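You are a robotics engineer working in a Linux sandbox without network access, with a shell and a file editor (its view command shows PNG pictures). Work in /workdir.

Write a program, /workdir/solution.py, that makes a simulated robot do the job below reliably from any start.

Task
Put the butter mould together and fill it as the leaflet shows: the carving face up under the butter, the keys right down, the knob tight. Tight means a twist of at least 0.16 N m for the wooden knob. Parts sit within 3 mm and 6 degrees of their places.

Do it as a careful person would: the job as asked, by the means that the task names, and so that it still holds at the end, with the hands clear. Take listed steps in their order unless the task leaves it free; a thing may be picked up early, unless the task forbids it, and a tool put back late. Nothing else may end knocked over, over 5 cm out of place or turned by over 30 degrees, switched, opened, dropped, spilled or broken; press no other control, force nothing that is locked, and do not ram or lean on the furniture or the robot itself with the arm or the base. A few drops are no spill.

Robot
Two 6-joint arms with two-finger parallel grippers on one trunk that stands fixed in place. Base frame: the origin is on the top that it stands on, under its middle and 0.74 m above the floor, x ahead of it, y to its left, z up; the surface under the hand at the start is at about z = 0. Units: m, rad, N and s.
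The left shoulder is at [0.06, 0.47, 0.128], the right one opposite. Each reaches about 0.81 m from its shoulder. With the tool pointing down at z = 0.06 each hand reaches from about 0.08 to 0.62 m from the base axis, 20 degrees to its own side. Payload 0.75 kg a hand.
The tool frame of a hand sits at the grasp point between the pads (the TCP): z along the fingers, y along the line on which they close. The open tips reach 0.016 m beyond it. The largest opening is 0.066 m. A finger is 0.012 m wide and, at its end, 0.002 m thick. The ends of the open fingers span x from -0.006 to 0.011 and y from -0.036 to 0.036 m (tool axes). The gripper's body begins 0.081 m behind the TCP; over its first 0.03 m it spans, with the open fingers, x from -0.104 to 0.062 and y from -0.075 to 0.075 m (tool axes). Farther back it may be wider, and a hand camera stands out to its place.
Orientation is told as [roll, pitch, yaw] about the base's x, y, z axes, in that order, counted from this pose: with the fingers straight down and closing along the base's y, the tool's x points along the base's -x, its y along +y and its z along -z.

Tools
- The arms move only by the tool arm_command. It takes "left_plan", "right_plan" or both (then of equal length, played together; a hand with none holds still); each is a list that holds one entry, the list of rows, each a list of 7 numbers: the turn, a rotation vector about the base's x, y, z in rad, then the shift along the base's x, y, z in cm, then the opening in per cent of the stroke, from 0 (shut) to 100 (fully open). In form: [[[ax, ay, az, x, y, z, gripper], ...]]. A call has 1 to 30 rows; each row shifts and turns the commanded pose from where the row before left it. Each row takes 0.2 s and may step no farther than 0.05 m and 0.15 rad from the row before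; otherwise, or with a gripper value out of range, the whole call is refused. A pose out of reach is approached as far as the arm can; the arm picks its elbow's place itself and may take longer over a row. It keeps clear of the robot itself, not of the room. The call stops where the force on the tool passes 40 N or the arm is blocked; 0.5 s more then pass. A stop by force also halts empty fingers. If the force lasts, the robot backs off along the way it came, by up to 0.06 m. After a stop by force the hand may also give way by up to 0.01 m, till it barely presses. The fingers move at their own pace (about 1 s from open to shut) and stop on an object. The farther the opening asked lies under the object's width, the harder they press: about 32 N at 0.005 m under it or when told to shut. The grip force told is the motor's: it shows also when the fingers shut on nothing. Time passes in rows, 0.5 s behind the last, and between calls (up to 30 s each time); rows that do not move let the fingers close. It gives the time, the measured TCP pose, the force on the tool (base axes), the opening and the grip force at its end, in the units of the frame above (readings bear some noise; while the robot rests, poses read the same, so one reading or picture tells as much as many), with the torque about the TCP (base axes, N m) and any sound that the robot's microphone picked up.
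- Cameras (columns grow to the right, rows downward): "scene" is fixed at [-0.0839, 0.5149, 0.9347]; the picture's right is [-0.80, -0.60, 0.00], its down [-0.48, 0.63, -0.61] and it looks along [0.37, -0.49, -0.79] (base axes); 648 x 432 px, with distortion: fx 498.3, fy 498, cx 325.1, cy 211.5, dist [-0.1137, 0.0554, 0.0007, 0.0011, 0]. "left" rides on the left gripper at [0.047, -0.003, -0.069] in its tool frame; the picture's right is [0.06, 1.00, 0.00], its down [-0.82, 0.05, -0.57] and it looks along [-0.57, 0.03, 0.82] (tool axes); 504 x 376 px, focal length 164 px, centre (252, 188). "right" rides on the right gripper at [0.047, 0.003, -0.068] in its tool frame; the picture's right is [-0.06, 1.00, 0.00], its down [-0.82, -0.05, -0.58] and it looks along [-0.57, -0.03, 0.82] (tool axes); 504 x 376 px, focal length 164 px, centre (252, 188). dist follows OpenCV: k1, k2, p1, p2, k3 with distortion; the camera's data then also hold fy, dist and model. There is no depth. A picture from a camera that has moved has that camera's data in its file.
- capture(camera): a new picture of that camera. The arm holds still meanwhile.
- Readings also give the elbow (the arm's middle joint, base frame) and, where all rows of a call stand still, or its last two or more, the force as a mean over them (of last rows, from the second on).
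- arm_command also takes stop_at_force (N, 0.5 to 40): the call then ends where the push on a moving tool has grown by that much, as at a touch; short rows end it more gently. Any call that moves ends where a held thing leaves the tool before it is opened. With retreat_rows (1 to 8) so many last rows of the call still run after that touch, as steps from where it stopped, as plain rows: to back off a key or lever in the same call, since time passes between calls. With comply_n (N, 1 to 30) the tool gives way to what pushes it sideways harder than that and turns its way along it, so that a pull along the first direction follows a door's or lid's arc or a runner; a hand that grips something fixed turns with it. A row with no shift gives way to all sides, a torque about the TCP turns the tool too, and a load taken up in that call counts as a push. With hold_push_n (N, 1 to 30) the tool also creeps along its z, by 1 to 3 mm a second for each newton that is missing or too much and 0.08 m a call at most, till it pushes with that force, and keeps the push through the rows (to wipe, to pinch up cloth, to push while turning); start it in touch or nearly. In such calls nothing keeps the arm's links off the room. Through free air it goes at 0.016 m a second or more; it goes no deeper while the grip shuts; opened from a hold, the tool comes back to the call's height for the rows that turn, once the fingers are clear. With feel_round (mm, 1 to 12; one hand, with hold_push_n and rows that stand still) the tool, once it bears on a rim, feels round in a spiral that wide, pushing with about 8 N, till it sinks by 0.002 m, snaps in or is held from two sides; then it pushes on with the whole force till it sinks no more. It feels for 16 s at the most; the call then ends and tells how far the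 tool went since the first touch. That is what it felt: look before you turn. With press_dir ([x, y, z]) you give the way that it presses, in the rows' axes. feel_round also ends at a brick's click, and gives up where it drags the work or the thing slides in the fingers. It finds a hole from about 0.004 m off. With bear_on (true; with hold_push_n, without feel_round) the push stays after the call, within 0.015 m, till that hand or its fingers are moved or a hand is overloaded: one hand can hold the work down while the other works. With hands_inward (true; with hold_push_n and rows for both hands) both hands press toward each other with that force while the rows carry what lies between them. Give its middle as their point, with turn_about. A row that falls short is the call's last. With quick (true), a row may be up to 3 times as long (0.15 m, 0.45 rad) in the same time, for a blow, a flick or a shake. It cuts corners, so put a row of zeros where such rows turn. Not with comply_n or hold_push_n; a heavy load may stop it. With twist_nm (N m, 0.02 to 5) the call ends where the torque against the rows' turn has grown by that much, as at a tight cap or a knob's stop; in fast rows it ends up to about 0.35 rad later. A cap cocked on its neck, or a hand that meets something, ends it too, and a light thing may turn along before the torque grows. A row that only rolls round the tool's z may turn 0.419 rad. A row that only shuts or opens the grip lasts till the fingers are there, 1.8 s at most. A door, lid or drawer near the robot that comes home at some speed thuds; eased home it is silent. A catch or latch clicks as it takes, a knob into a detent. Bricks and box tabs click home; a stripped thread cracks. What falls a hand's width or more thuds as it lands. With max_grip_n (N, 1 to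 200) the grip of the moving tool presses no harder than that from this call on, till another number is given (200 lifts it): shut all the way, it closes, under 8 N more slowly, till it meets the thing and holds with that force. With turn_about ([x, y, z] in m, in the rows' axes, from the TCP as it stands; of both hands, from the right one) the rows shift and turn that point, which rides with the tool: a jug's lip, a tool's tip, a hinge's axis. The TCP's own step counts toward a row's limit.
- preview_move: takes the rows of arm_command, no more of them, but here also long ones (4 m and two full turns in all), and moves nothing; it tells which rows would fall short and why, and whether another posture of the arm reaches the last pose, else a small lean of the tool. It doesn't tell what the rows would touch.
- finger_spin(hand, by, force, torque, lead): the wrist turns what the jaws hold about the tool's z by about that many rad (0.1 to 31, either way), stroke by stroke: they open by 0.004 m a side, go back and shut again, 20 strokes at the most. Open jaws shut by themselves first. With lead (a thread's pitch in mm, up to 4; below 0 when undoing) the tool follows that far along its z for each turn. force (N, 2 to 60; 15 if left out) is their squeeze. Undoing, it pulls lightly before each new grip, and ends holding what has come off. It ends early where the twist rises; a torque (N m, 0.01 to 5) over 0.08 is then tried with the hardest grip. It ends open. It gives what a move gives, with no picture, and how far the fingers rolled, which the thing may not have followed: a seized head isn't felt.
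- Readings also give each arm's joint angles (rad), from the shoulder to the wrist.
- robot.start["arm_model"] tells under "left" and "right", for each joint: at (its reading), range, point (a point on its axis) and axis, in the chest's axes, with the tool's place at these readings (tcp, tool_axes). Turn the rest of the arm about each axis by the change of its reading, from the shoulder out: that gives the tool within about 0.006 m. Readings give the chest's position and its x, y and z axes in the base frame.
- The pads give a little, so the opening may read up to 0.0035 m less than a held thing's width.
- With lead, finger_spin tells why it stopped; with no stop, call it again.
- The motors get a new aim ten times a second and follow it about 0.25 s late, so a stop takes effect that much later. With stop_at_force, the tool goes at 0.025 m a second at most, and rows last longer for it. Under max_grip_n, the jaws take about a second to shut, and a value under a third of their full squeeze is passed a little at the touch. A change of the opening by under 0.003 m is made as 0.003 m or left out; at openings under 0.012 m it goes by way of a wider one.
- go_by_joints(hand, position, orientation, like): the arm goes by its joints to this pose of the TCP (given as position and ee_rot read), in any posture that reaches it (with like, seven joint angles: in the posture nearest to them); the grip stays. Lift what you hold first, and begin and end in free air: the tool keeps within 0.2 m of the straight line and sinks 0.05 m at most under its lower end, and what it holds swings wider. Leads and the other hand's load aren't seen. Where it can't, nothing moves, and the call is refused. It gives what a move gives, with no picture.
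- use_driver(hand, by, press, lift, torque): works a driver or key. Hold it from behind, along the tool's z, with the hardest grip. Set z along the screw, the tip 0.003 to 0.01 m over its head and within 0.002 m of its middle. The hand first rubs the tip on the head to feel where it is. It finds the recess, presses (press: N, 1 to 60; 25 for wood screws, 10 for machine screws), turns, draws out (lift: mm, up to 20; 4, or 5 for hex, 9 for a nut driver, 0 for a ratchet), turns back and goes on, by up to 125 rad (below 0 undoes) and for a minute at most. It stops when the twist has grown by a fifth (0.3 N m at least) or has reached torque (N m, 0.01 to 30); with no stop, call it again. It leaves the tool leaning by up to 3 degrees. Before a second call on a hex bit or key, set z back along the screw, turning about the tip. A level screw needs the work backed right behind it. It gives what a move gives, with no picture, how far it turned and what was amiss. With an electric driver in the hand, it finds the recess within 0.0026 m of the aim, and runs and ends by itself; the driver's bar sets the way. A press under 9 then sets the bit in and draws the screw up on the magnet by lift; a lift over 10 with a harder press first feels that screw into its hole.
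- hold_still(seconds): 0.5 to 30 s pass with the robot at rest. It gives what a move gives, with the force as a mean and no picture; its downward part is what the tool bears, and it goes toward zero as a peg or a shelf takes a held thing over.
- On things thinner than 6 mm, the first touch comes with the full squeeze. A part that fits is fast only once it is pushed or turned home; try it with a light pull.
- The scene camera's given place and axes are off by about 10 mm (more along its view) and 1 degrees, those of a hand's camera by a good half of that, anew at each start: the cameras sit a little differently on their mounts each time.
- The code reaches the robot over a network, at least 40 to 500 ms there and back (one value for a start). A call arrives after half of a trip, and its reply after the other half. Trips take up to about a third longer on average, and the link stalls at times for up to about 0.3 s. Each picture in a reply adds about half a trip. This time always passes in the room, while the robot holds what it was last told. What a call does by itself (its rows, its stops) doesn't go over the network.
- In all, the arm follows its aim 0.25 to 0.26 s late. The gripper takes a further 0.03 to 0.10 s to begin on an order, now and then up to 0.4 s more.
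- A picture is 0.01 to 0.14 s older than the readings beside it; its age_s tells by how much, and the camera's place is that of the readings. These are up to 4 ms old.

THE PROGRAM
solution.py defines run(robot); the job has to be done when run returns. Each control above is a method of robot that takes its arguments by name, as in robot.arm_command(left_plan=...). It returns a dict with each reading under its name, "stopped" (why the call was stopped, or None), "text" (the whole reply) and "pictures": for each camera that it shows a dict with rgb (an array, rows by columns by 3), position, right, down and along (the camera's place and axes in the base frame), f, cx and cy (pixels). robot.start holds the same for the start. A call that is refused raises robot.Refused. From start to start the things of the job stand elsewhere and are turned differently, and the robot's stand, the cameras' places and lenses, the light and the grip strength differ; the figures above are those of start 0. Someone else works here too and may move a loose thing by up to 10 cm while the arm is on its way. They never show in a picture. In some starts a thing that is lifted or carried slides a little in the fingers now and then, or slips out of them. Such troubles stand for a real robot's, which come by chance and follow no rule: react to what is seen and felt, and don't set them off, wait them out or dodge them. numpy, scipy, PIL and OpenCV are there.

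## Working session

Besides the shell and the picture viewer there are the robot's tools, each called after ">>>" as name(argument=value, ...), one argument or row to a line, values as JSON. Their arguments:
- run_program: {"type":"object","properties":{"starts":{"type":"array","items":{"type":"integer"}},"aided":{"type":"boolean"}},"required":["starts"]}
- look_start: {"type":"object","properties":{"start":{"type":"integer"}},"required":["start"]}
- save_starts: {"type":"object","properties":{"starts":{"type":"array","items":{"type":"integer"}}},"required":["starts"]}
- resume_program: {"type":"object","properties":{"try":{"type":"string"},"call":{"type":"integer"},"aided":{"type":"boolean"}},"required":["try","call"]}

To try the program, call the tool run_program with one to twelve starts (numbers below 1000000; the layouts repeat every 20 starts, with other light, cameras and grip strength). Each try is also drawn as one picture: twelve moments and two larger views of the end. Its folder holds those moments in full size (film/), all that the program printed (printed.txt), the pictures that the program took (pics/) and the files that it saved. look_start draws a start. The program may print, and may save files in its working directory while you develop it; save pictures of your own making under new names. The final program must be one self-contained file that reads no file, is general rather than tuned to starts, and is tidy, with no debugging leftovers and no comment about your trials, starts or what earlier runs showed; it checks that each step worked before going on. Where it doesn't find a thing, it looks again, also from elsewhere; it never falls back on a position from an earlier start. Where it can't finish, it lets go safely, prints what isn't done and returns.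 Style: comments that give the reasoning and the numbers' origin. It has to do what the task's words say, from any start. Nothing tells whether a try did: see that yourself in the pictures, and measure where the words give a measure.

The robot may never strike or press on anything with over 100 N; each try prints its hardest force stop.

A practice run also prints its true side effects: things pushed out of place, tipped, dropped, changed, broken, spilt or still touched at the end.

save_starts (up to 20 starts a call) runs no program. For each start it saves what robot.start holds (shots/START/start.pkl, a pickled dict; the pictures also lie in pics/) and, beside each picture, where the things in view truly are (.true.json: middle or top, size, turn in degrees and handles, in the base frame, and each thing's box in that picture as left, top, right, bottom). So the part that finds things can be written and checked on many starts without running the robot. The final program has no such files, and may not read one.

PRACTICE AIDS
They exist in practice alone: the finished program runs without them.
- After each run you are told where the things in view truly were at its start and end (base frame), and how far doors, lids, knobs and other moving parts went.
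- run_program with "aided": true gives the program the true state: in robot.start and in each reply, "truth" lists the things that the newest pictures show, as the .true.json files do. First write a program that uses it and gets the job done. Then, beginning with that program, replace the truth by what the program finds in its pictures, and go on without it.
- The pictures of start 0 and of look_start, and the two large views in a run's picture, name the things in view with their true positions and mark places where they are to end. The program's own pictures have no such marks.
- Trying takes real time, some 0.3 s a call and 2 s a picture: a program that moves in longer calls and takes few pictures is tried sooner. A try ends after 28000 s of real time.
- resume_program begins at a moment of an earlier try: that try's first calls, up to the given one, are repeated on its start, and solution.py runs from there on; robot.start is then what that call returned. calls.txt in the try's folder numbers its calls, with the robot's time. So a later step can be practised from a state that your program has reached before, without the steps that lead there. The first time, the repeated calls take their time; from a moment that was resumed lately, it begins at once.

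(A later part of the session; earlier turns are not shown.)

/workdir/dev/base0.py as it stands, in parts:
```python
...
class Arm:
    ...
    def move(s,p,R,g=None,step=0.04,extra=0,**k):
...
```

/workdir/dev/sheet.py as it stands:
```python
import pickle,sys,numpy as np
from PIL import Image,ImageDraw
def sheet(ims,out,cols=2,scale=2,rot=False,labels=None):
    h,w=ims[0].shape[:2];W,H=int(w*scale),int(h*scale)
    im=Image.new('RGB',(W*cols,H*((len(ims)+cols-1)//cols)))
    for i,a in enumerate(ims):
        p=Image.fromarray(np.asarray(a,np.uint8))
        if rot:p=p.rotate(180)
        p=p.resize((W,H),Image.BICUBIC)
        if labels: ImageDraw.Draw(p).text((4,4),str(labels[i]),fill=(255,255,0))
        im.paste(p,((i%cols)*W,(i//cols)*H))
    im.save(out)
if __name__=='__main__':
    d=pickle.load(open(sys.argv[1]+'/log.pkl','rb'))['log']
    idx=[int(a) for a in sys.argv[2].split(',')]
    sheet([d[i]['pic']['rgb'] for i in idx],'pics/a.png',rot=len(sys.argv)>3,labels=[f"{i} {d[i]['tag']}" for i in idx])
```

View /workdir/pics/b.png

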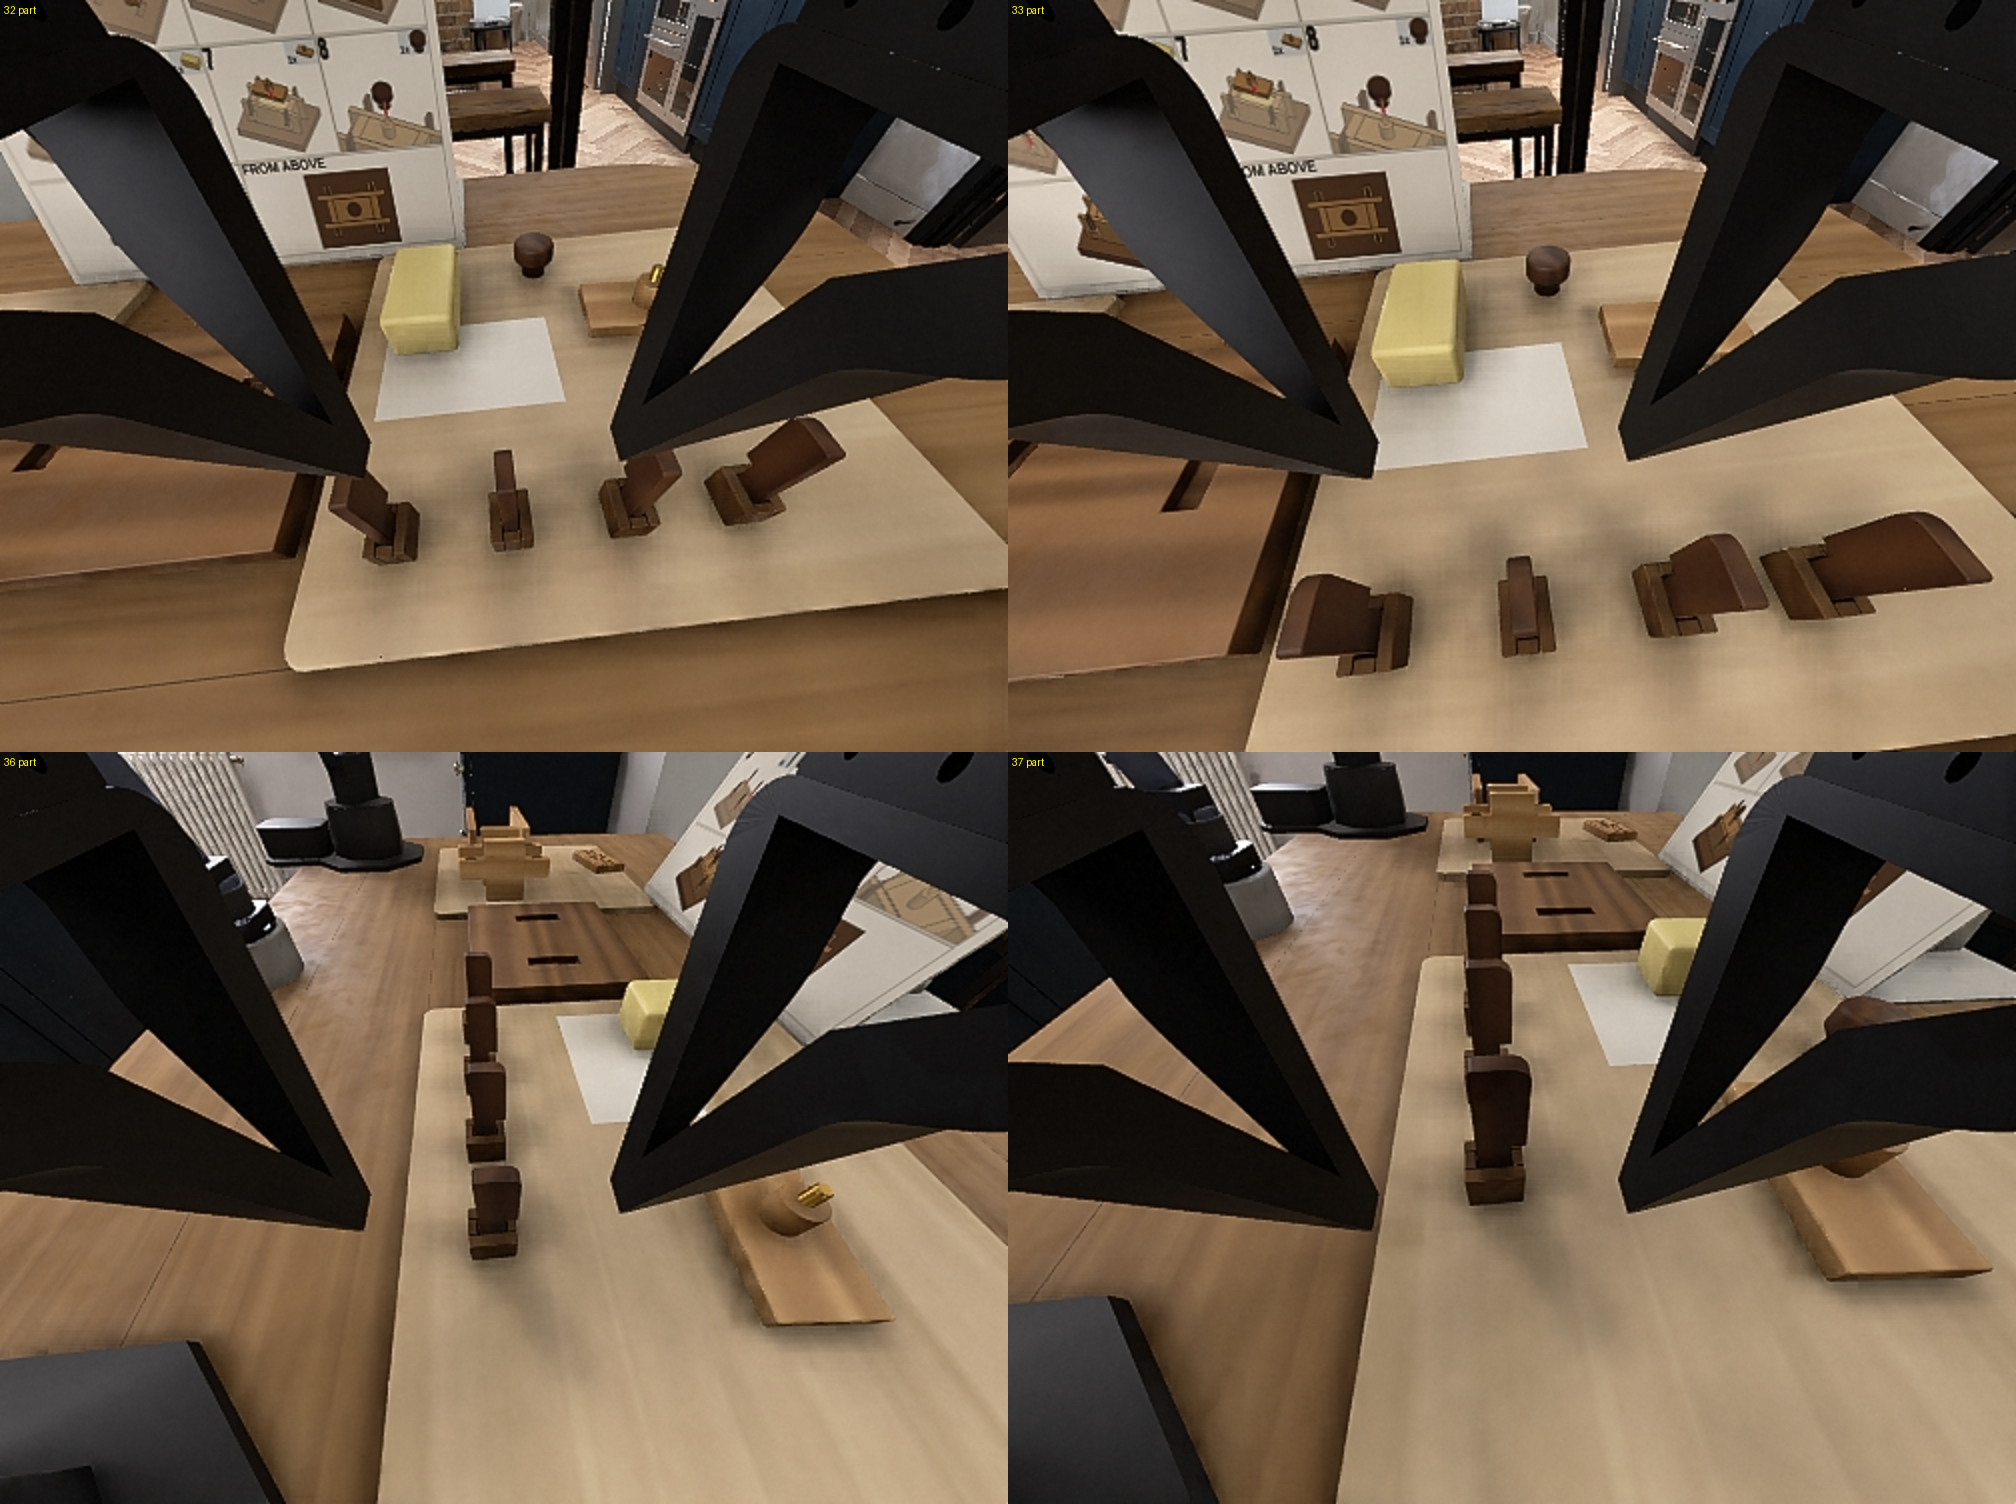

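View /workdir/pics/a.png

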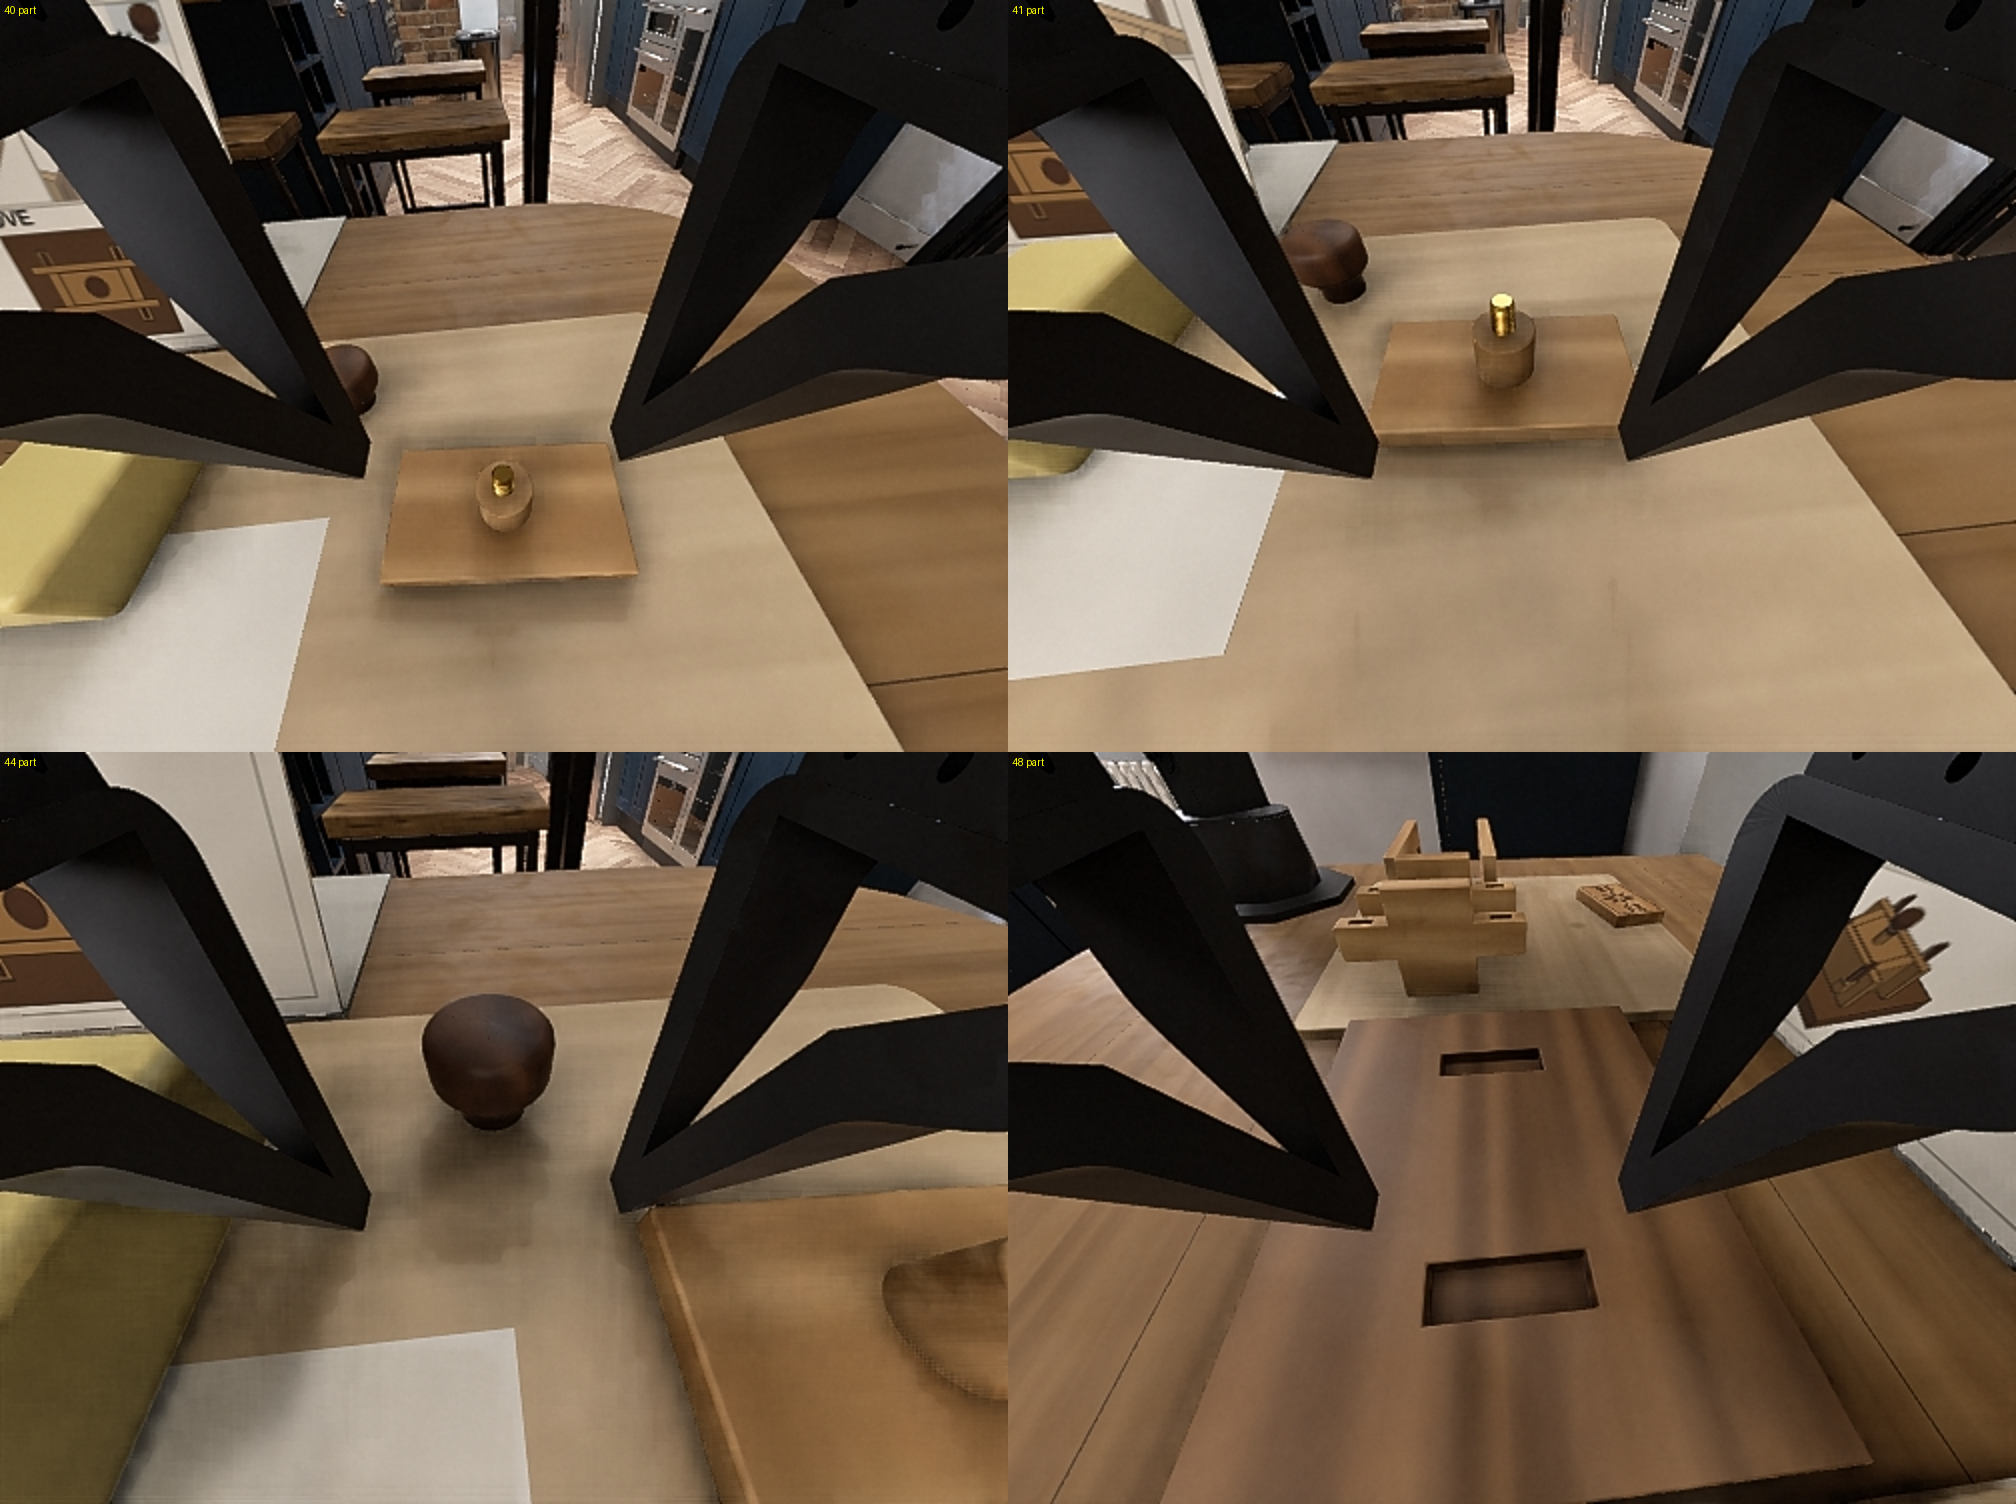

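```bash
cd /workdir; cat > dev/c1.py <<'EOF'
import pickle,numpy as np,cv2
from scipy.spatial.transform import Rotation as Rot
R0=np.diag([-1.,1,-1])
for s in range(20):
    d=pickle.load(open(f'shots/{s}/start.pkl','rb'))
    o=f'{s:2d}'
    for h in('left','right'):
        p=d['pictures'][h];R=Rot.from_euler('xyz',d[h+'_ee_rot']).as_matrix()@R0
        c=R.T@(np.array(p['position'])-d[h+'_position']);Rc=R.T@np.array([p['right'],p['down'],p['along']]).T
        g=cv2.cvtColor(np.asarray(p['rgb']),cv2.COLOR_RGB2GRAY).astype(np.float32)
        a=np.percentile(np.hypot(cv2.Sobel(g,5,1,0),cv2.Sobel(g,5,0,1)),99.5);gb=cv2.GaussianBlur(g,(0,0),2);b=np.percentile(np.hypot(cv2.Sobel(gb,5,1,0),cv2.Sobel(gb,5,0,1)),99.5)
        nz=np.median(np.abs(g-cv2.GaussianBlur(g,(0,0),1.5))[:100])
        o+=f' | {(c*1000).round(1)} {Rc[:,2].round(3)} sharp {a/b:.2f} noise {nz:.2f} mean {np.asarray(p["rgb"])[:150].mean((0,1)).round()}'
    print(o)
print({k:v for k,v in p.items() if k!='rgb'},p['rgb'].dtype)
EOF
python3 dev/c1.py
python3 - <<'EOF'
import pickle,sys
sys.path.insert(0,'/workdir/dev')
from sheet import sheet
import numpy as np
d=pickle.load(open('/workdir/runs/004_start18/log.pkl','rb'))['log']
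def crop(i,x,y,w=84,h=63):
    a=d[i]['pic']['rgb'][::-1,::-1];return a[y:y+h,x:x+w]
sheet([crop(48,155,20,112,84),crop(37,200,145,112,84),crop(33,370,240,112,84),crop(48,195,225,112,84),crop(8,185,170,112,84),crop(11,15,220,112,84)],'/workdir/pics/a.png',cols=3,scale=5.5)
EOF
```

```text
 0 | [ 46.3  -3.1 -68.3] [-0.574  0.034  0.818] sharp 2.37 noise 1.82 mean [112.  91.  66.] | [ 47.    2.3 -67.6] [-0.574 -0.036  0.818] sharp 2.95 noise 1.07 mean [129. 109.  84.]
 1 | [ 46.8  -1.9 -68.4] [-0.573  0.033  0.819] sharp 2.86 noise 1.66 mean [155. 127.  94.] | [ 46.2   2.8 -67.9] [-0.573 -0.034  0.818] sharp 2.84 noise 1.55 mean [149. 122.  93.]
 2 | [ 46.1  -3.  -68.4] [-0.574  0.035  0.818] sharp 2.27 noise 0.88 mean [157. 129.  98.] | [ 46.7   2.2 -67.9] [-0.575 -0.034  0.817] sharp 3.02 noise 1.34 mean [146. 111.  80.]
 3 | [ 47.6  -2.4 -68.5] [-0.575  0.035  0.818] sharp 2.86 noise 1.00 mean [128. 106.  79.] | [ 47.   3. -68.] [-0.574 -0.034  0.818] sharp 2.47 noise 1.64 mean [142. 118.  89.]
 4 | [ 47.6  -2.3 -68.2] [-0.575  0.033  0.818] sharp 2.60 noise 1.51 mean [138. 121.  94.] | [ 47.    3.2 -68.2] [-0.574 -0.035  0.818] sharp 3.10 noise 1.18 mean [142. 118.  92.]
 5 | [ 46.8  -3.6 -68.7] [-0.574  0.034  0.818] sharp 2.82 noise 1.70 mean [142. 118.  91.] | [ 47.4   2.1 -67.9] [-0.574 -0.034  0.818] sharp 2.31 noise 1.71 mean [156. 131. 107.]
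 6 | [ 47.2  -3.6 -68.6] [-0.574  0.034  0.818] sharp 2.15 noise 1.09 mean [148. 111.  81.] | [ 47.2   2.8 -67.9] [-0.574 -0.035  0.818] sharp 2.37 noise 1.01 mean [127. 105.  82.]
 7 | [ 49.4  -3.6 -66.7] [-0.574  0.034  0.818] sharp 2.57 noise 1.42 mean [157. 128.  94.] | [ 47.4   2.6 -67.8] [-0.573 -0.035  0.819] sharp 2.93 noise 1.38 mean [147. 125.  96.]
 8 | [ 47.7  -3.2 -68.3] [-0.574  0.035  0.818] sharp 1.79 noise 0.88 mean [129. 102.  73.] | [ 47.2   3.  -67.8] [-0.575 -0.034  0.818] sharp 2.01 noise 1.69 mean [142. 119.  93.]
 9 | [ 47.9  -3.1 -68. ] [-0.573  0.035  0.819] sharp 2.74 noise 1.43 mean [126. 103.  75.] | [ 47.4   2.9 -68.1] [-0.574 -0.034  0.818] sharp 2.62 noise 0.94 mean [140. 117.  91.]
10 | [ 46.9  -3.5 -68.5] [-0.575  0.034  0.818] sharp 2.50 noise 1.75 mean [134. 110.  81.] | [ 47.4   2.8 -68.1] [-0.575 -0.035  0.818] sharp 2.95 noise 0.96 mean [134. 112.  87.]
11 | [ 46.5  -2.8 -68.1] [-0.574  0.034  0.818] sharp 2.95 noise 1.00 mean [126.  99.  75.] | [ 46.8   2.7 -67.7] [-0.575 -0.036  0.818] sharp 2.35 noise 1.22 mean [127. 108.  86.]
12 | [ 47.7  -3.3 -68.5] [-0.573  0.036  0.819] sharp 2.69 noise 1.14 mean [138. 112.  85.] | [ 47.2   2.6 -67.6] [-0.573 -0.034  0.819] sharp 2.58 noise 1.58 mean [120.  96.  72.]
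13 | [ 47.6  -3.  -68.2] [-0.574  0.035  0.818] sharp 1.89 noise 1.58 mean [111.  90.  69.] | [ 47.4   3.3 -67.9] [-0.574 -0.034  0.818] sharp 2.05 noise 1.77 mean [147. 121.  91.]
14 | [ 47.9  -2.1 -68.4] [-0.572  0.034  0.819] sharp 2.57 noise 1.89 mean [145. 120.  91.] | [ 47.1   3.8 -67.5] [-0.572 -0.036  0.819] sharp 2.42 noise 0.93 mean [149. 120.  93.]
15 | [ 46.9  -2.5 -68.6] [-0.575  0.033  0.818] sharp 3.26 noise 1.86 mean [125. 100.  75.] | [ 46.6   2.8 -67.9] [-0.574 -0.036  0.818] sharp 2.60 noise 1.27 mean [141. 113.  84.]
16 | [ 46.3  -2.9 -68.4] [-0.574  0.036  0.818] sharp 2.17 noise 0.88 mean [127.  92.  63.] | [ 46.6   2.3 -68. ] [-0.574 -0.033  0.818] sharp 1.93 noise 0.78 mean [103.  82.  58.]
17 | [ 47.2  -2.2 -68.2] [-0.575  0.034  0.818] sharp 2.35 noise 0.89 mean [144. 123.  96.] | [ 46.5   3.2 -68. ] [-0.573 -0.036  0.819] sharp 2.89 noise 1.70 mean [159. 135. 104.]
18 | [ 47.6  -3.5 -68.6] [-0.574  0.034  0.818] sharp 1.82 noise 1.23 mean [155. 127.  95.] | [ 47.3   2.9 -67.7] [-0.574 -0.035  0.818] sharp 3.07 noise 0.95 mean [118.  95.  71.]
19 | [ 47.1  -3.6 -68.5] [-0.574  0.034  0.818] sharp 2.27 noise 1.20 mean [148. 117.  83.] | [ 47.5   2.5 -67.8] [-0.574 -0.036  0.818] sharp 2.61 noise 1.05 mean [139. 115.  85.]
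{'position': array([ 0.259 , -0.1743,  0.3166]), 'right': array([ 0.059 ,  0.9983, -0.0079]), 'down': array([ 0.8207, -0.044 ,  0.5696]), 'along': array([ 0.5682, -0.0402, -0.8219]), 'f': 163.5, 'cx': 252.0, 'cy': 188.0, 'age_s': 0.03} uint8
```

View /workdir/pics/a.png

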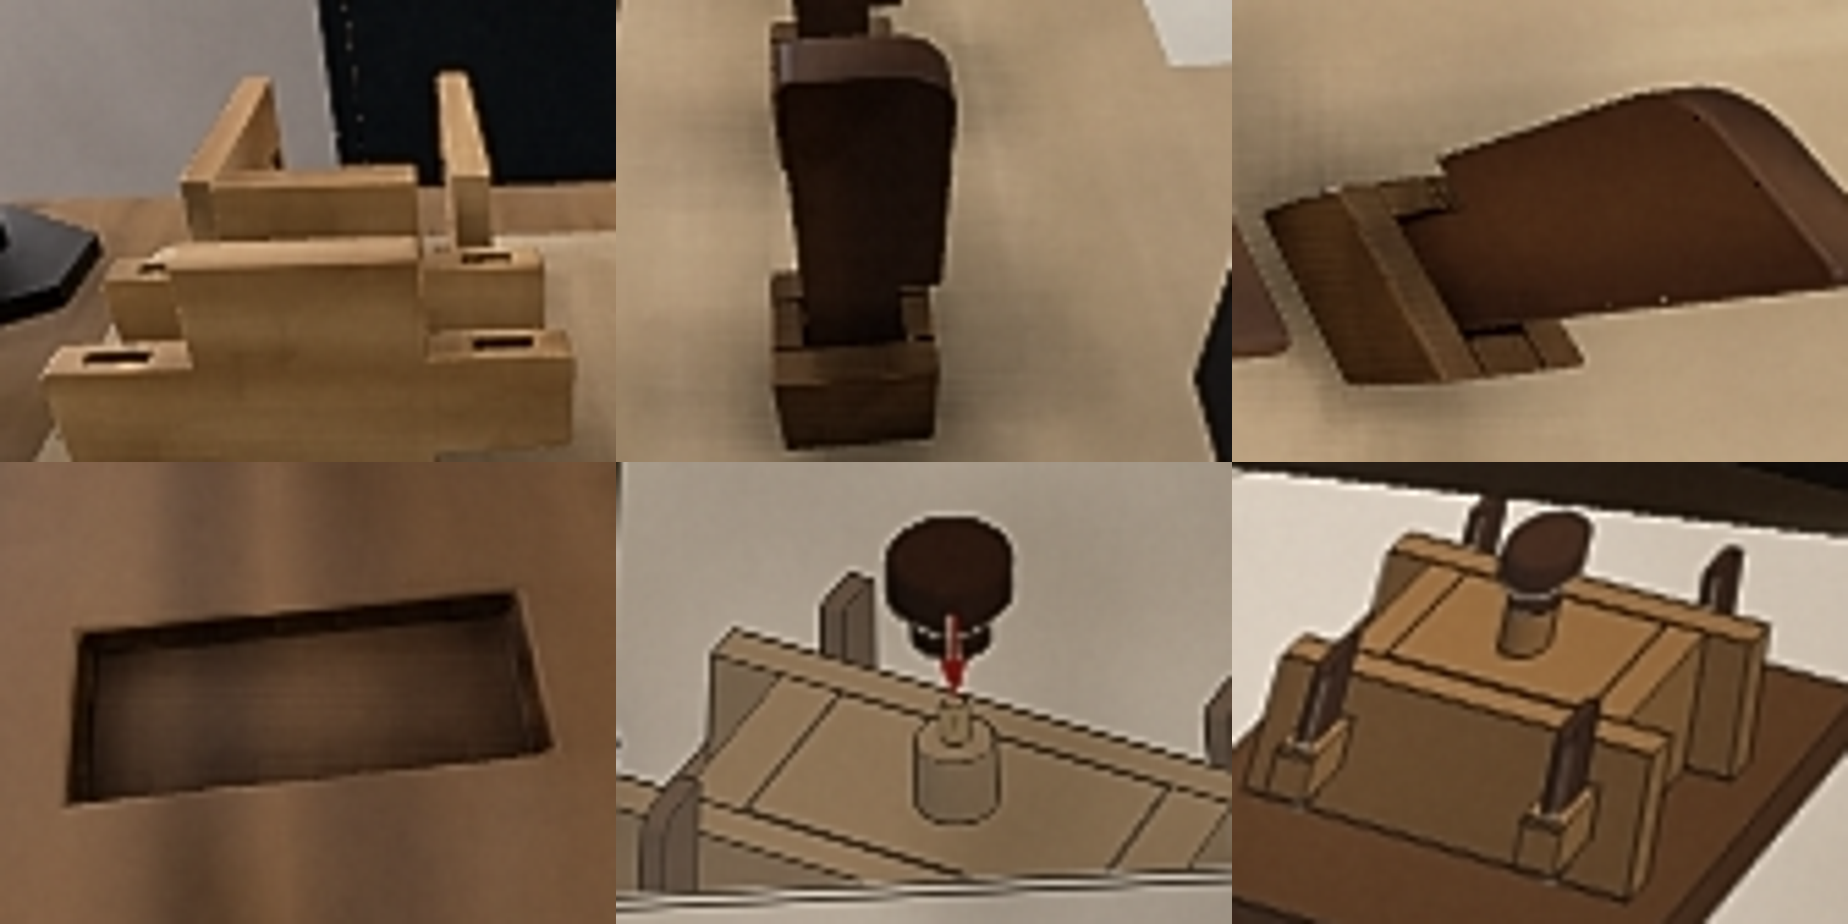

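```bash
cd /workdir; cat > dev/g_geom.py <<'EOF'
import numpy as np
import cv2
from scipy.spatial import ConvexHull, cKDTree
from scipy.spatial.transform import Rotation

MM = 1e-3
DEG = np.pi / 180
X, Y, Z = np.eye(3)
DOWN = np.diag([-1.0, 1.0, -1.0])  # the tool's axes when its roll, pitch and yaw read zero


# ---------------------------------------------------------------- poses (4 x 4 matrices)

def rot(vector):
    return cv2.Rodrigues(np.asarray(vector, float))[0]


def rotvec(R):
    return Rotation.from_matrix(R).as_rotvec()


def pose(p=(0, 0, 0), R=None, yaw=0.0):
    T = np.eye(4)
    T[:3, :3] = rot(Z * yaw) if R is None else R
    T[:3, 3] = p
    return T


def inv(T):
    return pose(-T[:3, :3].T @ T[:3, 3], T[:3, :3].T)


def apply(T, points):
    return np.asarray(points) @ T[:3, :3].T + T[:3, 3]


def nudged(T, step):
    """T shifted by step[:3] and turned about its own origin by step[3:], in the outer axes."""
    return pose(T[:3, 3] + step[:3], rot(step[3:]) @ T[:3, :3])


def shifted(T, d):
    return pose(T[:3, 3] + d, T[:3, :3])


def gap(A, B):
    """The step for which nudged(B, step) is A."""
    return np.r_[A[:3, 3] - B[:3, 3], rotvec(A[:3, :3] @ B[:3, :3].T)]


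def yaw_of(T):
    return np.arctan2(T[1, 0], T[0, 0])


def wrap(angle, period=2 * np.pi):
    return (angle + period / 2) % period - period / 2


def unit(v):
    return v / np.linalg.norm(v, axis=-1, keepdims=True)


def norm(v):
    return float(np.linalg.norm(v))


class Chain:
    """One arm's kinematics, from the model that the robot gives."""
    USED = [0, 1, 3, 4, 5, 6]  # the third of the seven listed joints has no travel

    def __init__(self, start, side):
        model = start["arm_model"][side]
        chest = np.array([0, 0, start["chest position"][2]])
        self.at = np.array(model["at"])[self.USED]
        self.range = np.array(model["range"])[self.USED]
        self.point = np.array(model["point"])[self.USED] + chest
        self.axis = unit(np.array(model["axis"])[self.USED])
        axes = Rotation.from_matrix(np.array(model["tool_axes"]).T).as_matrix()
        self.tool = pose(model["tcp"] + chest, axes)

    def forward(self, q):
        """The tool's pose and its Jacobian (rows: shift, then turn)."""
        T, axes, points = np.eye(4), [], []
        for a, c, angle in zip(self.axis, self.point, q - self.at):
            axes.append(T[:3, :3] @ a)
            points.append(apply(T, c))
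            R = rot(a * angle)
            T = T @ pose(c - R @ c, R)
        T = T @ self.tool
        return T, np.c_[np.cross(axes, T[:3, 3] - points), axes].T

    def inverse(self, T, q):
        """The joint angles near q that put the tool at T, or None."""
        for _ in range(60):
            now, J = self.forward(q)
            miss = gap(T, now)
            if norm(miss[:3]) < 1e-5 and norm(miss[3:]) < 1e-4:
                inside = np.all((q > self.range[:, 0]) & (q < self.range[:, 1]))
                return q if inside else None
            step = np.linalg.solve(J.T @ J + 1e-5 * np.eye(6), J.T @ miss)
            q = q + step * min(1.0, 0.35 / np.abs(step).max())
        return None
EOF
cat > dev/c2.py <<'EOF'
import pickle,sys
exec(open('dev/g_geom.py').read())
np.set_printoptions(linewidth=200,suppress=True,precision=2)
D=pickle.load(open('runs/004_start18/log.pkl','rb'));st=D['start']
ch={h:Chain(st,h) for h in('left','right')}
for i,e in enumerate(D['log'][:40]):
    h=e['hand'];r=e['read'];q=np.array(r[h+'_joint angles'])[Chain.USED]
    T=pose(r[h+'_position'],Rotation.from_euler('xyz',r[h+'_ee_rot']).as_matrix()@DOWN)
    F=ch[h].forward(q)[0];p=e['pic'];C=pose(p['position'],np.array([p['right'],p['down'],p['along']]).T)
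    qc=ch[h].inverse(pose(e['cmd'][0],e['cmd'][1]@DOWN),q);qm=ch[h].inverse(T,q)
    print(i,h[0],'fk',gap(F,T)[:3]*1000,'cam',(inv(T)@C)[:3,3]*1000,'q',q,'err mrad',None if qc is None else ((qm-qc)*1000).round(0))
EOF
python3 dev/c2.py
```

```text
0 l fk [ 0.04  0.37 -0.66] cam [ 46.96  -3.8  -67.97] q [ 0.63  0.58  0.83 -0.42  1.16  0.67] err mrad [ -2. -26.  47.   7. -25.  -4.]
1 l fk [0.17 0.14 0.39] cam [ 47.19  -3.34 -68.73] q [ 0.7   0.87  0.31 -0.42  1.41  0.64] err mrad [0. 0. 0. 0. 0. 0.]
2 l fk [-0.42 -0.36  0.26] cam [ 49.57  -2.66 -67.58] q [ 0.68  0.5   1.25 -0.54  0.9   0.91] err mrad [ 4. 21. -1. -4. -2.  7.]
3 l fk [-0.16 -0.34 -0.42] cam [ 47.09  -4.34 -68.45] q [ 0.82  0.77  0.74 -0.54  1.16  0.92] err mrad [  1. -32.  54. -14. -23.  18.]
4 l fk [ 0.23  0.56 -0.19] cam [ 47.63  -3.25 -68.99] q [ 0.73  0.49  1.53 -0.72  0.72  1.19] err mrad [10. 18.  2. -8.  5. 15.]
5 l fk [-0.42 -0.21 -0.42] cam [ 46.89  -3.72 -68.62] q [ 0.87  0.69  1.14 -0.67  0.92  1.18] err mrad [  3. -25.  42. -21. -16.  26.]
6 r fk [ 0.41 -0.32 -0.66] cam [ 46.27   2.77 -67.98] q [ 0.68  0.71  0.61 -0.43  1.26  0.68] err mrad [  0. -31.  60.   5. -33.   7.]
7 r fk [-0.03 -0.06 -0.38] cam [ 46.98   3.46 -68.57] q [ 0.7   0.91  0.26 -0.43  1.44  0.64] err mrad [0. 0. 0. 0. 0. 0.]
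8 r fk [0.17 0.02 0.37] cam [ 47.16   2.64 -70.12] q [ 0.72  0.57  1.11 -0.54  0.97  0.91] err mrad [  0.  14.  -8.   6.  -2. -11.]
9 r fk [-0.25  0.5  -0.87] cam [ 48.78   3.04 -66.58] q [ 0.85  1.02  0.27 -0.52  1.37  0.82] err mrad None
10 r fk [0.15 0.27 0.61] cam [ 49.84   1.49 -67.75] q [ 0.77  0.53  1.45 -0.7   0.77  1.18] err mrad [ 5. -1. 30. -8. -4.  0.]
11 r fk [-0.34  0.12 -0.14] cam [ 47.5    3.45 -68.64] q [ 0.9   0.76  0.99 -0.65  0.99  1.15] err mrad [  3. -54.  80. -22. -33.  23.]
12 l fk [-0.3   0.18 -0.09] cam [ 47.47  -3.42 -68.49] q [ 0.82  0.    1.91 -0.01  1.22  0.83] err mrad [  7. -37.  18. -15.  13.  19.]
13 l fk [-0.33  0.08 -0.24] cam [ 47.93  -3.28 -68.47] q [ 0.94 -0.07  2.01 -0.01  1.21  0.95] err mrad [  9.  -7.  -9. -14.  18.  25.]
14 l fk [-0.41 -0.27  0.32] cam [ 46.44  -3.57 -68.65] q [ 0.72  0.13  1.75 -0.01  1.25  0.73] err mrad [ 11. -38.  27. -11.  -1.  23.]
15 l fk [-0.25 -0.2  -0.09] cam [ 47.64  -2.68 -68.55] q [ 0.97  0.27  1.56 -0.02  1.35  2.55] err mrad [  8.  -3. -19. -23.  53.  19.]
16 l fk [0.42 0.49 0.09] cam [ 48.11  -2.72 -68.67] q [ 1.02  0.39  1.44 -0.02  1.35  2.61] err mrad [  7.  -1. -19. -23.  53.  22.]
17 l fk [-0.29  0.19 -0.52] cam [ 48.42  -2.33 -67.75] q [ 1.06  0.52  1.34 -0.02  1.32  2.64] err mrad [  8.   3. -24. -23.  60.  22.]
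18 l fk [-0.49  0.1  -0.13] cam [ 47.46  -3.01 -68.29] q [ 0.98  0.52  1.38 -0.02  1.26  0.99] err mrad [  7.   1.  15. -16.  -5.  21.]
19 l fk [-0.67 -0.06  0.19] cam [ 47.28  -3.29 -69.44] q [ 0.98  0.47  1.24 -0.01  1.46  0.98] err mrad [  7.  12.  27. -15. -12.  15.]
20 l fk [-0.03  0.   -0.13] cam [ 47.16  -2.05 -68.21] q [ 0.35 -0.3   2.16  0.    1.27  0.36] err mrad [ -4. -10. -19.   1.  17.  -0.]
21 l fk [-0.24 -0.02 -0.34] cam [ 47.3   -3.94 -68.32] q [ 0.35 -0.29  2.24  0.    1.17  0.35] err mrad [-12. -41.  -9.   1.  24.  -5.]
22 l fk [-0.13  0.07  0.09] cam [ 48.77  -3.13 -68.47] q [ 0.5  -0.53  2.43  0.    1.23  0.51] err mrad [-13. -18. -31.  -1.  33.  -4.]
23 l fk [ 0.01 -0.42 -0.43] cam [ 45.94  -3.55 -68.45] q [0.23 0.12 1.76 0.   1.25 0.23] err mrad [ -5. -41.  24.   2.   6.   2.]
24 l fk [-0.57  0.15 -0.47] cam [ 46.78  -3.9  -67.99] q [0.28 0.35 1.57 0.   1.23 0.29] err mrad [ -8. -36.  24.   1.   9.  -4.]
25 l fk [0.05 0.36 0.56] cam [ 47.5   -3.33 -69.2 ] q [0.28 0.34 1.43 0.   1.39 0.29] err mrad [-6. 12. 15.  2. -2.  1.]
26 l fk [-0.14  0.05  0.23] cam [ 46.66  -3.28 -68.29] q [ 0.23  0.1   1.74  0.02  1.34 -1.27] err mrad [-19.  22. -31.  25.  47. -15.]
27 l fk [ 0.14 -0.35 -0.24] cam [ 46.3   -1.98 -68.18] q [ 0.24  0.09  1.81  0.01  1.29 -2.35] err mrad [-11.  25. -42.   7.  70.   3.]
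28 l fk [-0.22  0.33 -0.34] cam [ 46.33  -3.49 -68.34] q [ 0.33 -0.29  2.14  0.03  1.31 -1.18] err mrad [-29.   5. -35.  25.  48. -33.]
29 l fk [ 0.2   0.34 -0.47] cam [ 45.54  -3.19 -68.19] q [ 0.59 -0.19  2.05  0.02  1.29 -0.91] err mrad [-28. -22.  -7.  25.  41. -29.]
30 l fk [-0.29  0.5  -0.33] cam [ 45.91  -2.9  -68.11] q [ 0.72 -0.09  1.95  0.02  1.29 -0.79] err mrad [-26. -29.   3.  24.  29. -27.]
31 l fk [ 0.15 -0.11  0.2 ] cam [ 47.32  -3.35 -68.31] q [ 0.46 -0.3   1.96  0.    1.48  0.46] err mrad [ -0.  -4. -10.  -1.  17.  -4.]
32 r fk [ 0.01  0.05 -0.21] cam [ 47.64   3.26 -67.29] q [ 0.93 -0.12  2.03 -0.01  1.21  0.94] err mrad [ -0. -52.  10. -11.  23.   8.]
33 r fk [-0.29 -0.27  0.11] cam [ 47.03   2.5  -67.69] q [ 0.84 -0.03  1.96 -0.01  1.19  0.85] err mrad [  5. -50.  17. -12.  17.  14.]
34 r fk [-0.3   0.35  0.2 ] cam [ 48.94   2.75 -67.99] q [ 1.04 -0.15  2.11 -0.01  1.18  1.05] err mrad [  4. -27.  -9. -15.  29.  17.]
35 r fk [0.04 0.16 0.05] cam [ 47.03   3.25 -67.94] q [ 0.71 -0.27  2.22  0.04  1.2  -0.87] err mrad [-20. -15. -33.  36.  58. -23.]
36 r fk [0.29 0.09 0.17] cam [ 47.89   3.25 -67.85] q [ 0.5  -0.39  2.32  0.04  1.23 -1.08] err mrad [-29. -13. -40.  36.  72. -39.]
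37 r fk [0.29 0.1  0.15] cam [ 47.21   3.06 -67.15] q [ 0.45 -0.34  2.44  0.04  1.05 -1.13] err mrad [-31. -46. -36.  40.  91. -48.]
38 r fk [-0.31  0.   -0.26] cam [ 47.14   3.38 -68.53] q [ 0.45 -0.42  2.33  0.04  1.27 -1.13] err mrad [-40.  -7. -22.  38.  65. -49.]
39 r fk [ 0.25 -0.38 -0.42] cam [ 46.88   3.   -67.81] q [0.35 0.03 1.85 0.01 1.24 0.35] err mrad [ -8. -51.  13.  10.  16. -14.]
```

```bash
cd /workdir; cat dev/base0.py > solution.py; cat >> solution.py <<'EOF'
def run(robot):
    L=Arm(robot,'left');Rr=Arm(robot,'right')
    I=np.eye(3)
    p=np.array([0.335,0.1,0.13])
    def hold(n,s=1.0):
        for i in range(n):
            r=robot.hold_still(seconds=s);print('  hold',r['t'],((np.array(r['left_position'])-L.p)*1000).round(1),r['left_ee_rot'],r['left_contact_force'],r['left_joint angles'])
    L.move(p,I);hold(4);hold(2,5)
    for ax in (2,0,1):
        for sg in (-1,1):
            for k in range(8):
                p=p+np.eye(3)[ax]*sg*0.003
                L.move(p,I)
            hold(2)
    # dither
    for k in range(2):
        rows=[];cur=np.zeros(3)
        for j in range(16):
            a=0.015*(1-j/16)*(1 if (j//2)%2 else -1)
            t=np.array([a,-a,a]);rows.append([0,0,0,*map(float,(t-cur)*100),100]);cur=t
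        rows.append([0,0,0,*map(float,-cur*100),100])
        r=robot.arm_command(left_plan=[rows]);print('dither',((np.array(r['left_position'])-L.p)*1000).round(1),r['left_ee_rot']);hold(2)
        p=p+[0,0,0.03];L.move(p,I)
    print(robot.preview_move(left_plan=[[[0,0,0,0,-30,0,100]]])['text'])
EOF
```

```text
(no output)
```

>>> run_program(
  starts=[15],
)

```text
start 15: the program ran to its end; ended at 107 s after 76 calls; force stops 0; side effects: none; picture: runs/005_start15/film.png
truly, at the start (base frame, m): mould plinth middle [0.335, 0.065, 0.011], turned -90.0 degrees; end board middle [0.302, 0.3, 0.045], turned -90.0 degrees; side board middle [0.262, 0.43, 0.041], turned -90.0 degrees; end board middle [0.302, 0.23, 0.045], turned -90.0 degrees; side board middle [0.347, 0.43, 0.041], turned -90.0 degrees; walnut key middle [0.251, -0.105, 0.046], turned -90.0 degrees; walnut key middle [0.25, -0.165, 0.046], turned -90.0 degrees; walnut key middle [0.25, -0.225, 0.046], turned -90.0 degrees; walnut key middle [0.25, -0.285, 0.046], turned -90.0 degrees; carved block middle [0.499, 0.428, 0.016], turned -57.0 degrees; butter block middle [0.393, -0.087, 0.029], turned 180.0 degrees; presser plate middle [0.328, -0.394, 0.032], turned -164.0 degrees; wooden knob middle [0.442, -0.22, 0.027], turned -108.0 degrees; butter board middle [0.362, -0.23, 0.016], turned -90.0 degrees; mould board middle [0.362, 0.36, 0.011], turned -90.0 degrees; butter mould leaflet middle [0.638, 0.076, 0.133], turned -90.0 degrees
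truly, at the end (base frame, m): mould plinth middle [0.335, 0.065, 0.011], turned -90.0 degrees; end board middle [0.302, 0.3, 0.045], turned -90.0 degrees; side board middle [0.262, 0.43, 0.041], turned -90.0 degrees; end board middle [0.302, 0.23, 0.045], turned -90.0 degrees; side board middle [0.347, 0.43, 0.041], turned -90.0 degrees; walnut key middle [0.251, -0.105, 0.046], turned -90.0 degrees; walnut key middle [0.25, -0.165, 0.046], turned -90.0 degrees; walnut key middle [0.25, -0.225, 0.046], turned -90.0 degrees; walnut key middle [0.25, -0.285, 0.046], turned -90.0 degrees; carved block middle [0.499, 0.428, 0.016], turned -57.0 degrees; butter block middle [0.393, -0.087, 0.029], turned 180.0 degrees; presser plate middle [0.328, -0.394, 0.032], turned -164.0 degrees; wooden knob middle [0.442, -0.22, 0.027], turned -108.0 degrees; butter board middle [0.362, -0.23, 0.016], turned -90.0 degrees; butter mould leaflet middle [0.638, 0.076, 0.133], turned -90.0 degrees; mould board middle [0.362, 0.36, 0.011], turned -90.0 degrees
3.7 0.2] [-0.29 -0.23 -0.  ] [-5.1, 7.7, -2.8] None
left cmd [0.335 0.085 0.13 ] err [-0.8  4.   0.5] [-0.29 -0.23 -0.  ] [-4.9, 8.0, -2.9] None
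left cmd [0.335 0.082 0.13 ] err [-0.3  4.4  0.5] [-0.29 -0.23 -0.  ] [-4.8, 7.9, -2.4] None
left cmd [0.335 0.079 0.13 ] err [-0.4  3.7  0.6] [-0.29 -0.23 -0.  ] [-5.3, 8.3, -2.2] None
left cmd [0.335 0.076 0.13 ] err [-0.2  3.6  0.3] [-0.29 -0.23 -0.  ] [-6.3, 8.1, -2.2] None
  hold 75.8 [-0.1  3.3  0.5] [-0.005, -0.004, 0.0] [-5.0, 6.1, -2.0] [0.956, 0.433, 0.0, 1.29, 0.002, 1.414, 0.955]
  hold 77.6 [-0.1  3.1  0.6] [-0.005, -0.004, 0.0] [-3.8, 6.7, -1.4] [0.958, 0.433, 0.0, 1.288, 0.002, 1.414, 0.955]
left cmd [0.335 0.079 0.13 ] err [ 0.   1.2 -0.3] [-0.17 -0.11 -0.  ] [1.7, -3.3, 2.9] None
left cmd [0.335 0.082 0.13 ] err [-1.2  0.7 -4.1] [0.29 0.29 0.11] [3.4, -5.0, 1.1] None
left cmd [0.335 0.085 0.13 ] err [-1.8  0.5 -8.1] [0.8  0.63 0.11] [5.2, -7.3, 1.9] None
left cmd [0.335 0.088 0.13 ] err [ -1.5   0.6 -11.5] [1.2  0.92 0.1 ] [7.1, -8.0, 1.3] None
left cmd [0.335 0.091 0.13 ] err [ -2.4   0.8 -12.2] [1.32 0.92 0.1 ] [6.3, -9.7, 0.6] None
left cmd [0.335 0.094 0.13 ] err [ -1.8   0.9 -11.6] [1.32 0.98 0.1 ] [6.6, -8.8, 1.0] None
left cmd [0.335 0.097 0.13 ] err [ -2.    1.5 -10.7] [1.2  0.92 0.1 ] [5.6, -9.4, 0.7] None
left cmd [0.335 0.1   0.13 ] err [ -1.8   0.  -11.6] [1.2  0.92 0.1 ] [6.5, -9.7, 0.4] None
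  hold 87.3 [ -1.8   0.3 -11.4] [0.021, 0.016, 0.002] [5.3, -8.4, 0.9] [0.934, 0.4, 0.0, 1.382, 0.002, 1.386, 0.934]
  hold 89.0 [ -1.8   0.5 -11.2] [0.021, 0.016, 0.002] [5.7, -6.9, -0.8] [0.934, 0.4, 0.0, 1.384, 0.002, 1.386, 0.934]
dither [-1.3  0.7 -2.9] [0.003, 0.004, 0.0]
  hold 94.9 [-1.4  0.8 -3. ] [0.003, 0.004, 0.0] [2.1, -2.3, 1.5] [0.932, 0.379, 0.0, 1.388, 0.002, 1.382, 0.932]
  hold 96.7 [-1.5  0.9 -3.1] [0.003, 0.004, 0.0] [1.6, -2.9, 1.0] [0.932, 0.379, 0.0, 1.388, 0.002, 1.381, 0.932]
left cmd [0.335 0.1   0.16 ] err [ -1.8   1.6 -12.8] [ 1.2   0.92 -0.01] [0.9, -0.6, -3.9] None
dither [-0.2 -0.8 -2.8] [0.005, 0.005, 0.0]
  hold 103.6 [-0.3 -0.7 -2.8] [0.005, 0.005, 0.0] [2.5, -1.9, -0.5] [0.932, 0.372, 0.0, 1.297, 0.002, 1.48, 0.932]
  hold 105.4 [-0.4 -0.6 -2.8] [0.005, 0.005, 0.0] [0.4, -1.9, 0.1] [0.932, 0.37, 0.0, 1.297, 0.002, 1.482, 0.932]
left cmd [0.335 0.1   0.19 ] err [  0.    0.3 -10.8] [0.69 0.63 0.11] [-2.3, 2.2, -4.0] None
left hand would fall short: row 1 (row 1: the arm is stretched; short by 0.199 m and 0.0 rad; no clear posture reaches the last pose from here)
```

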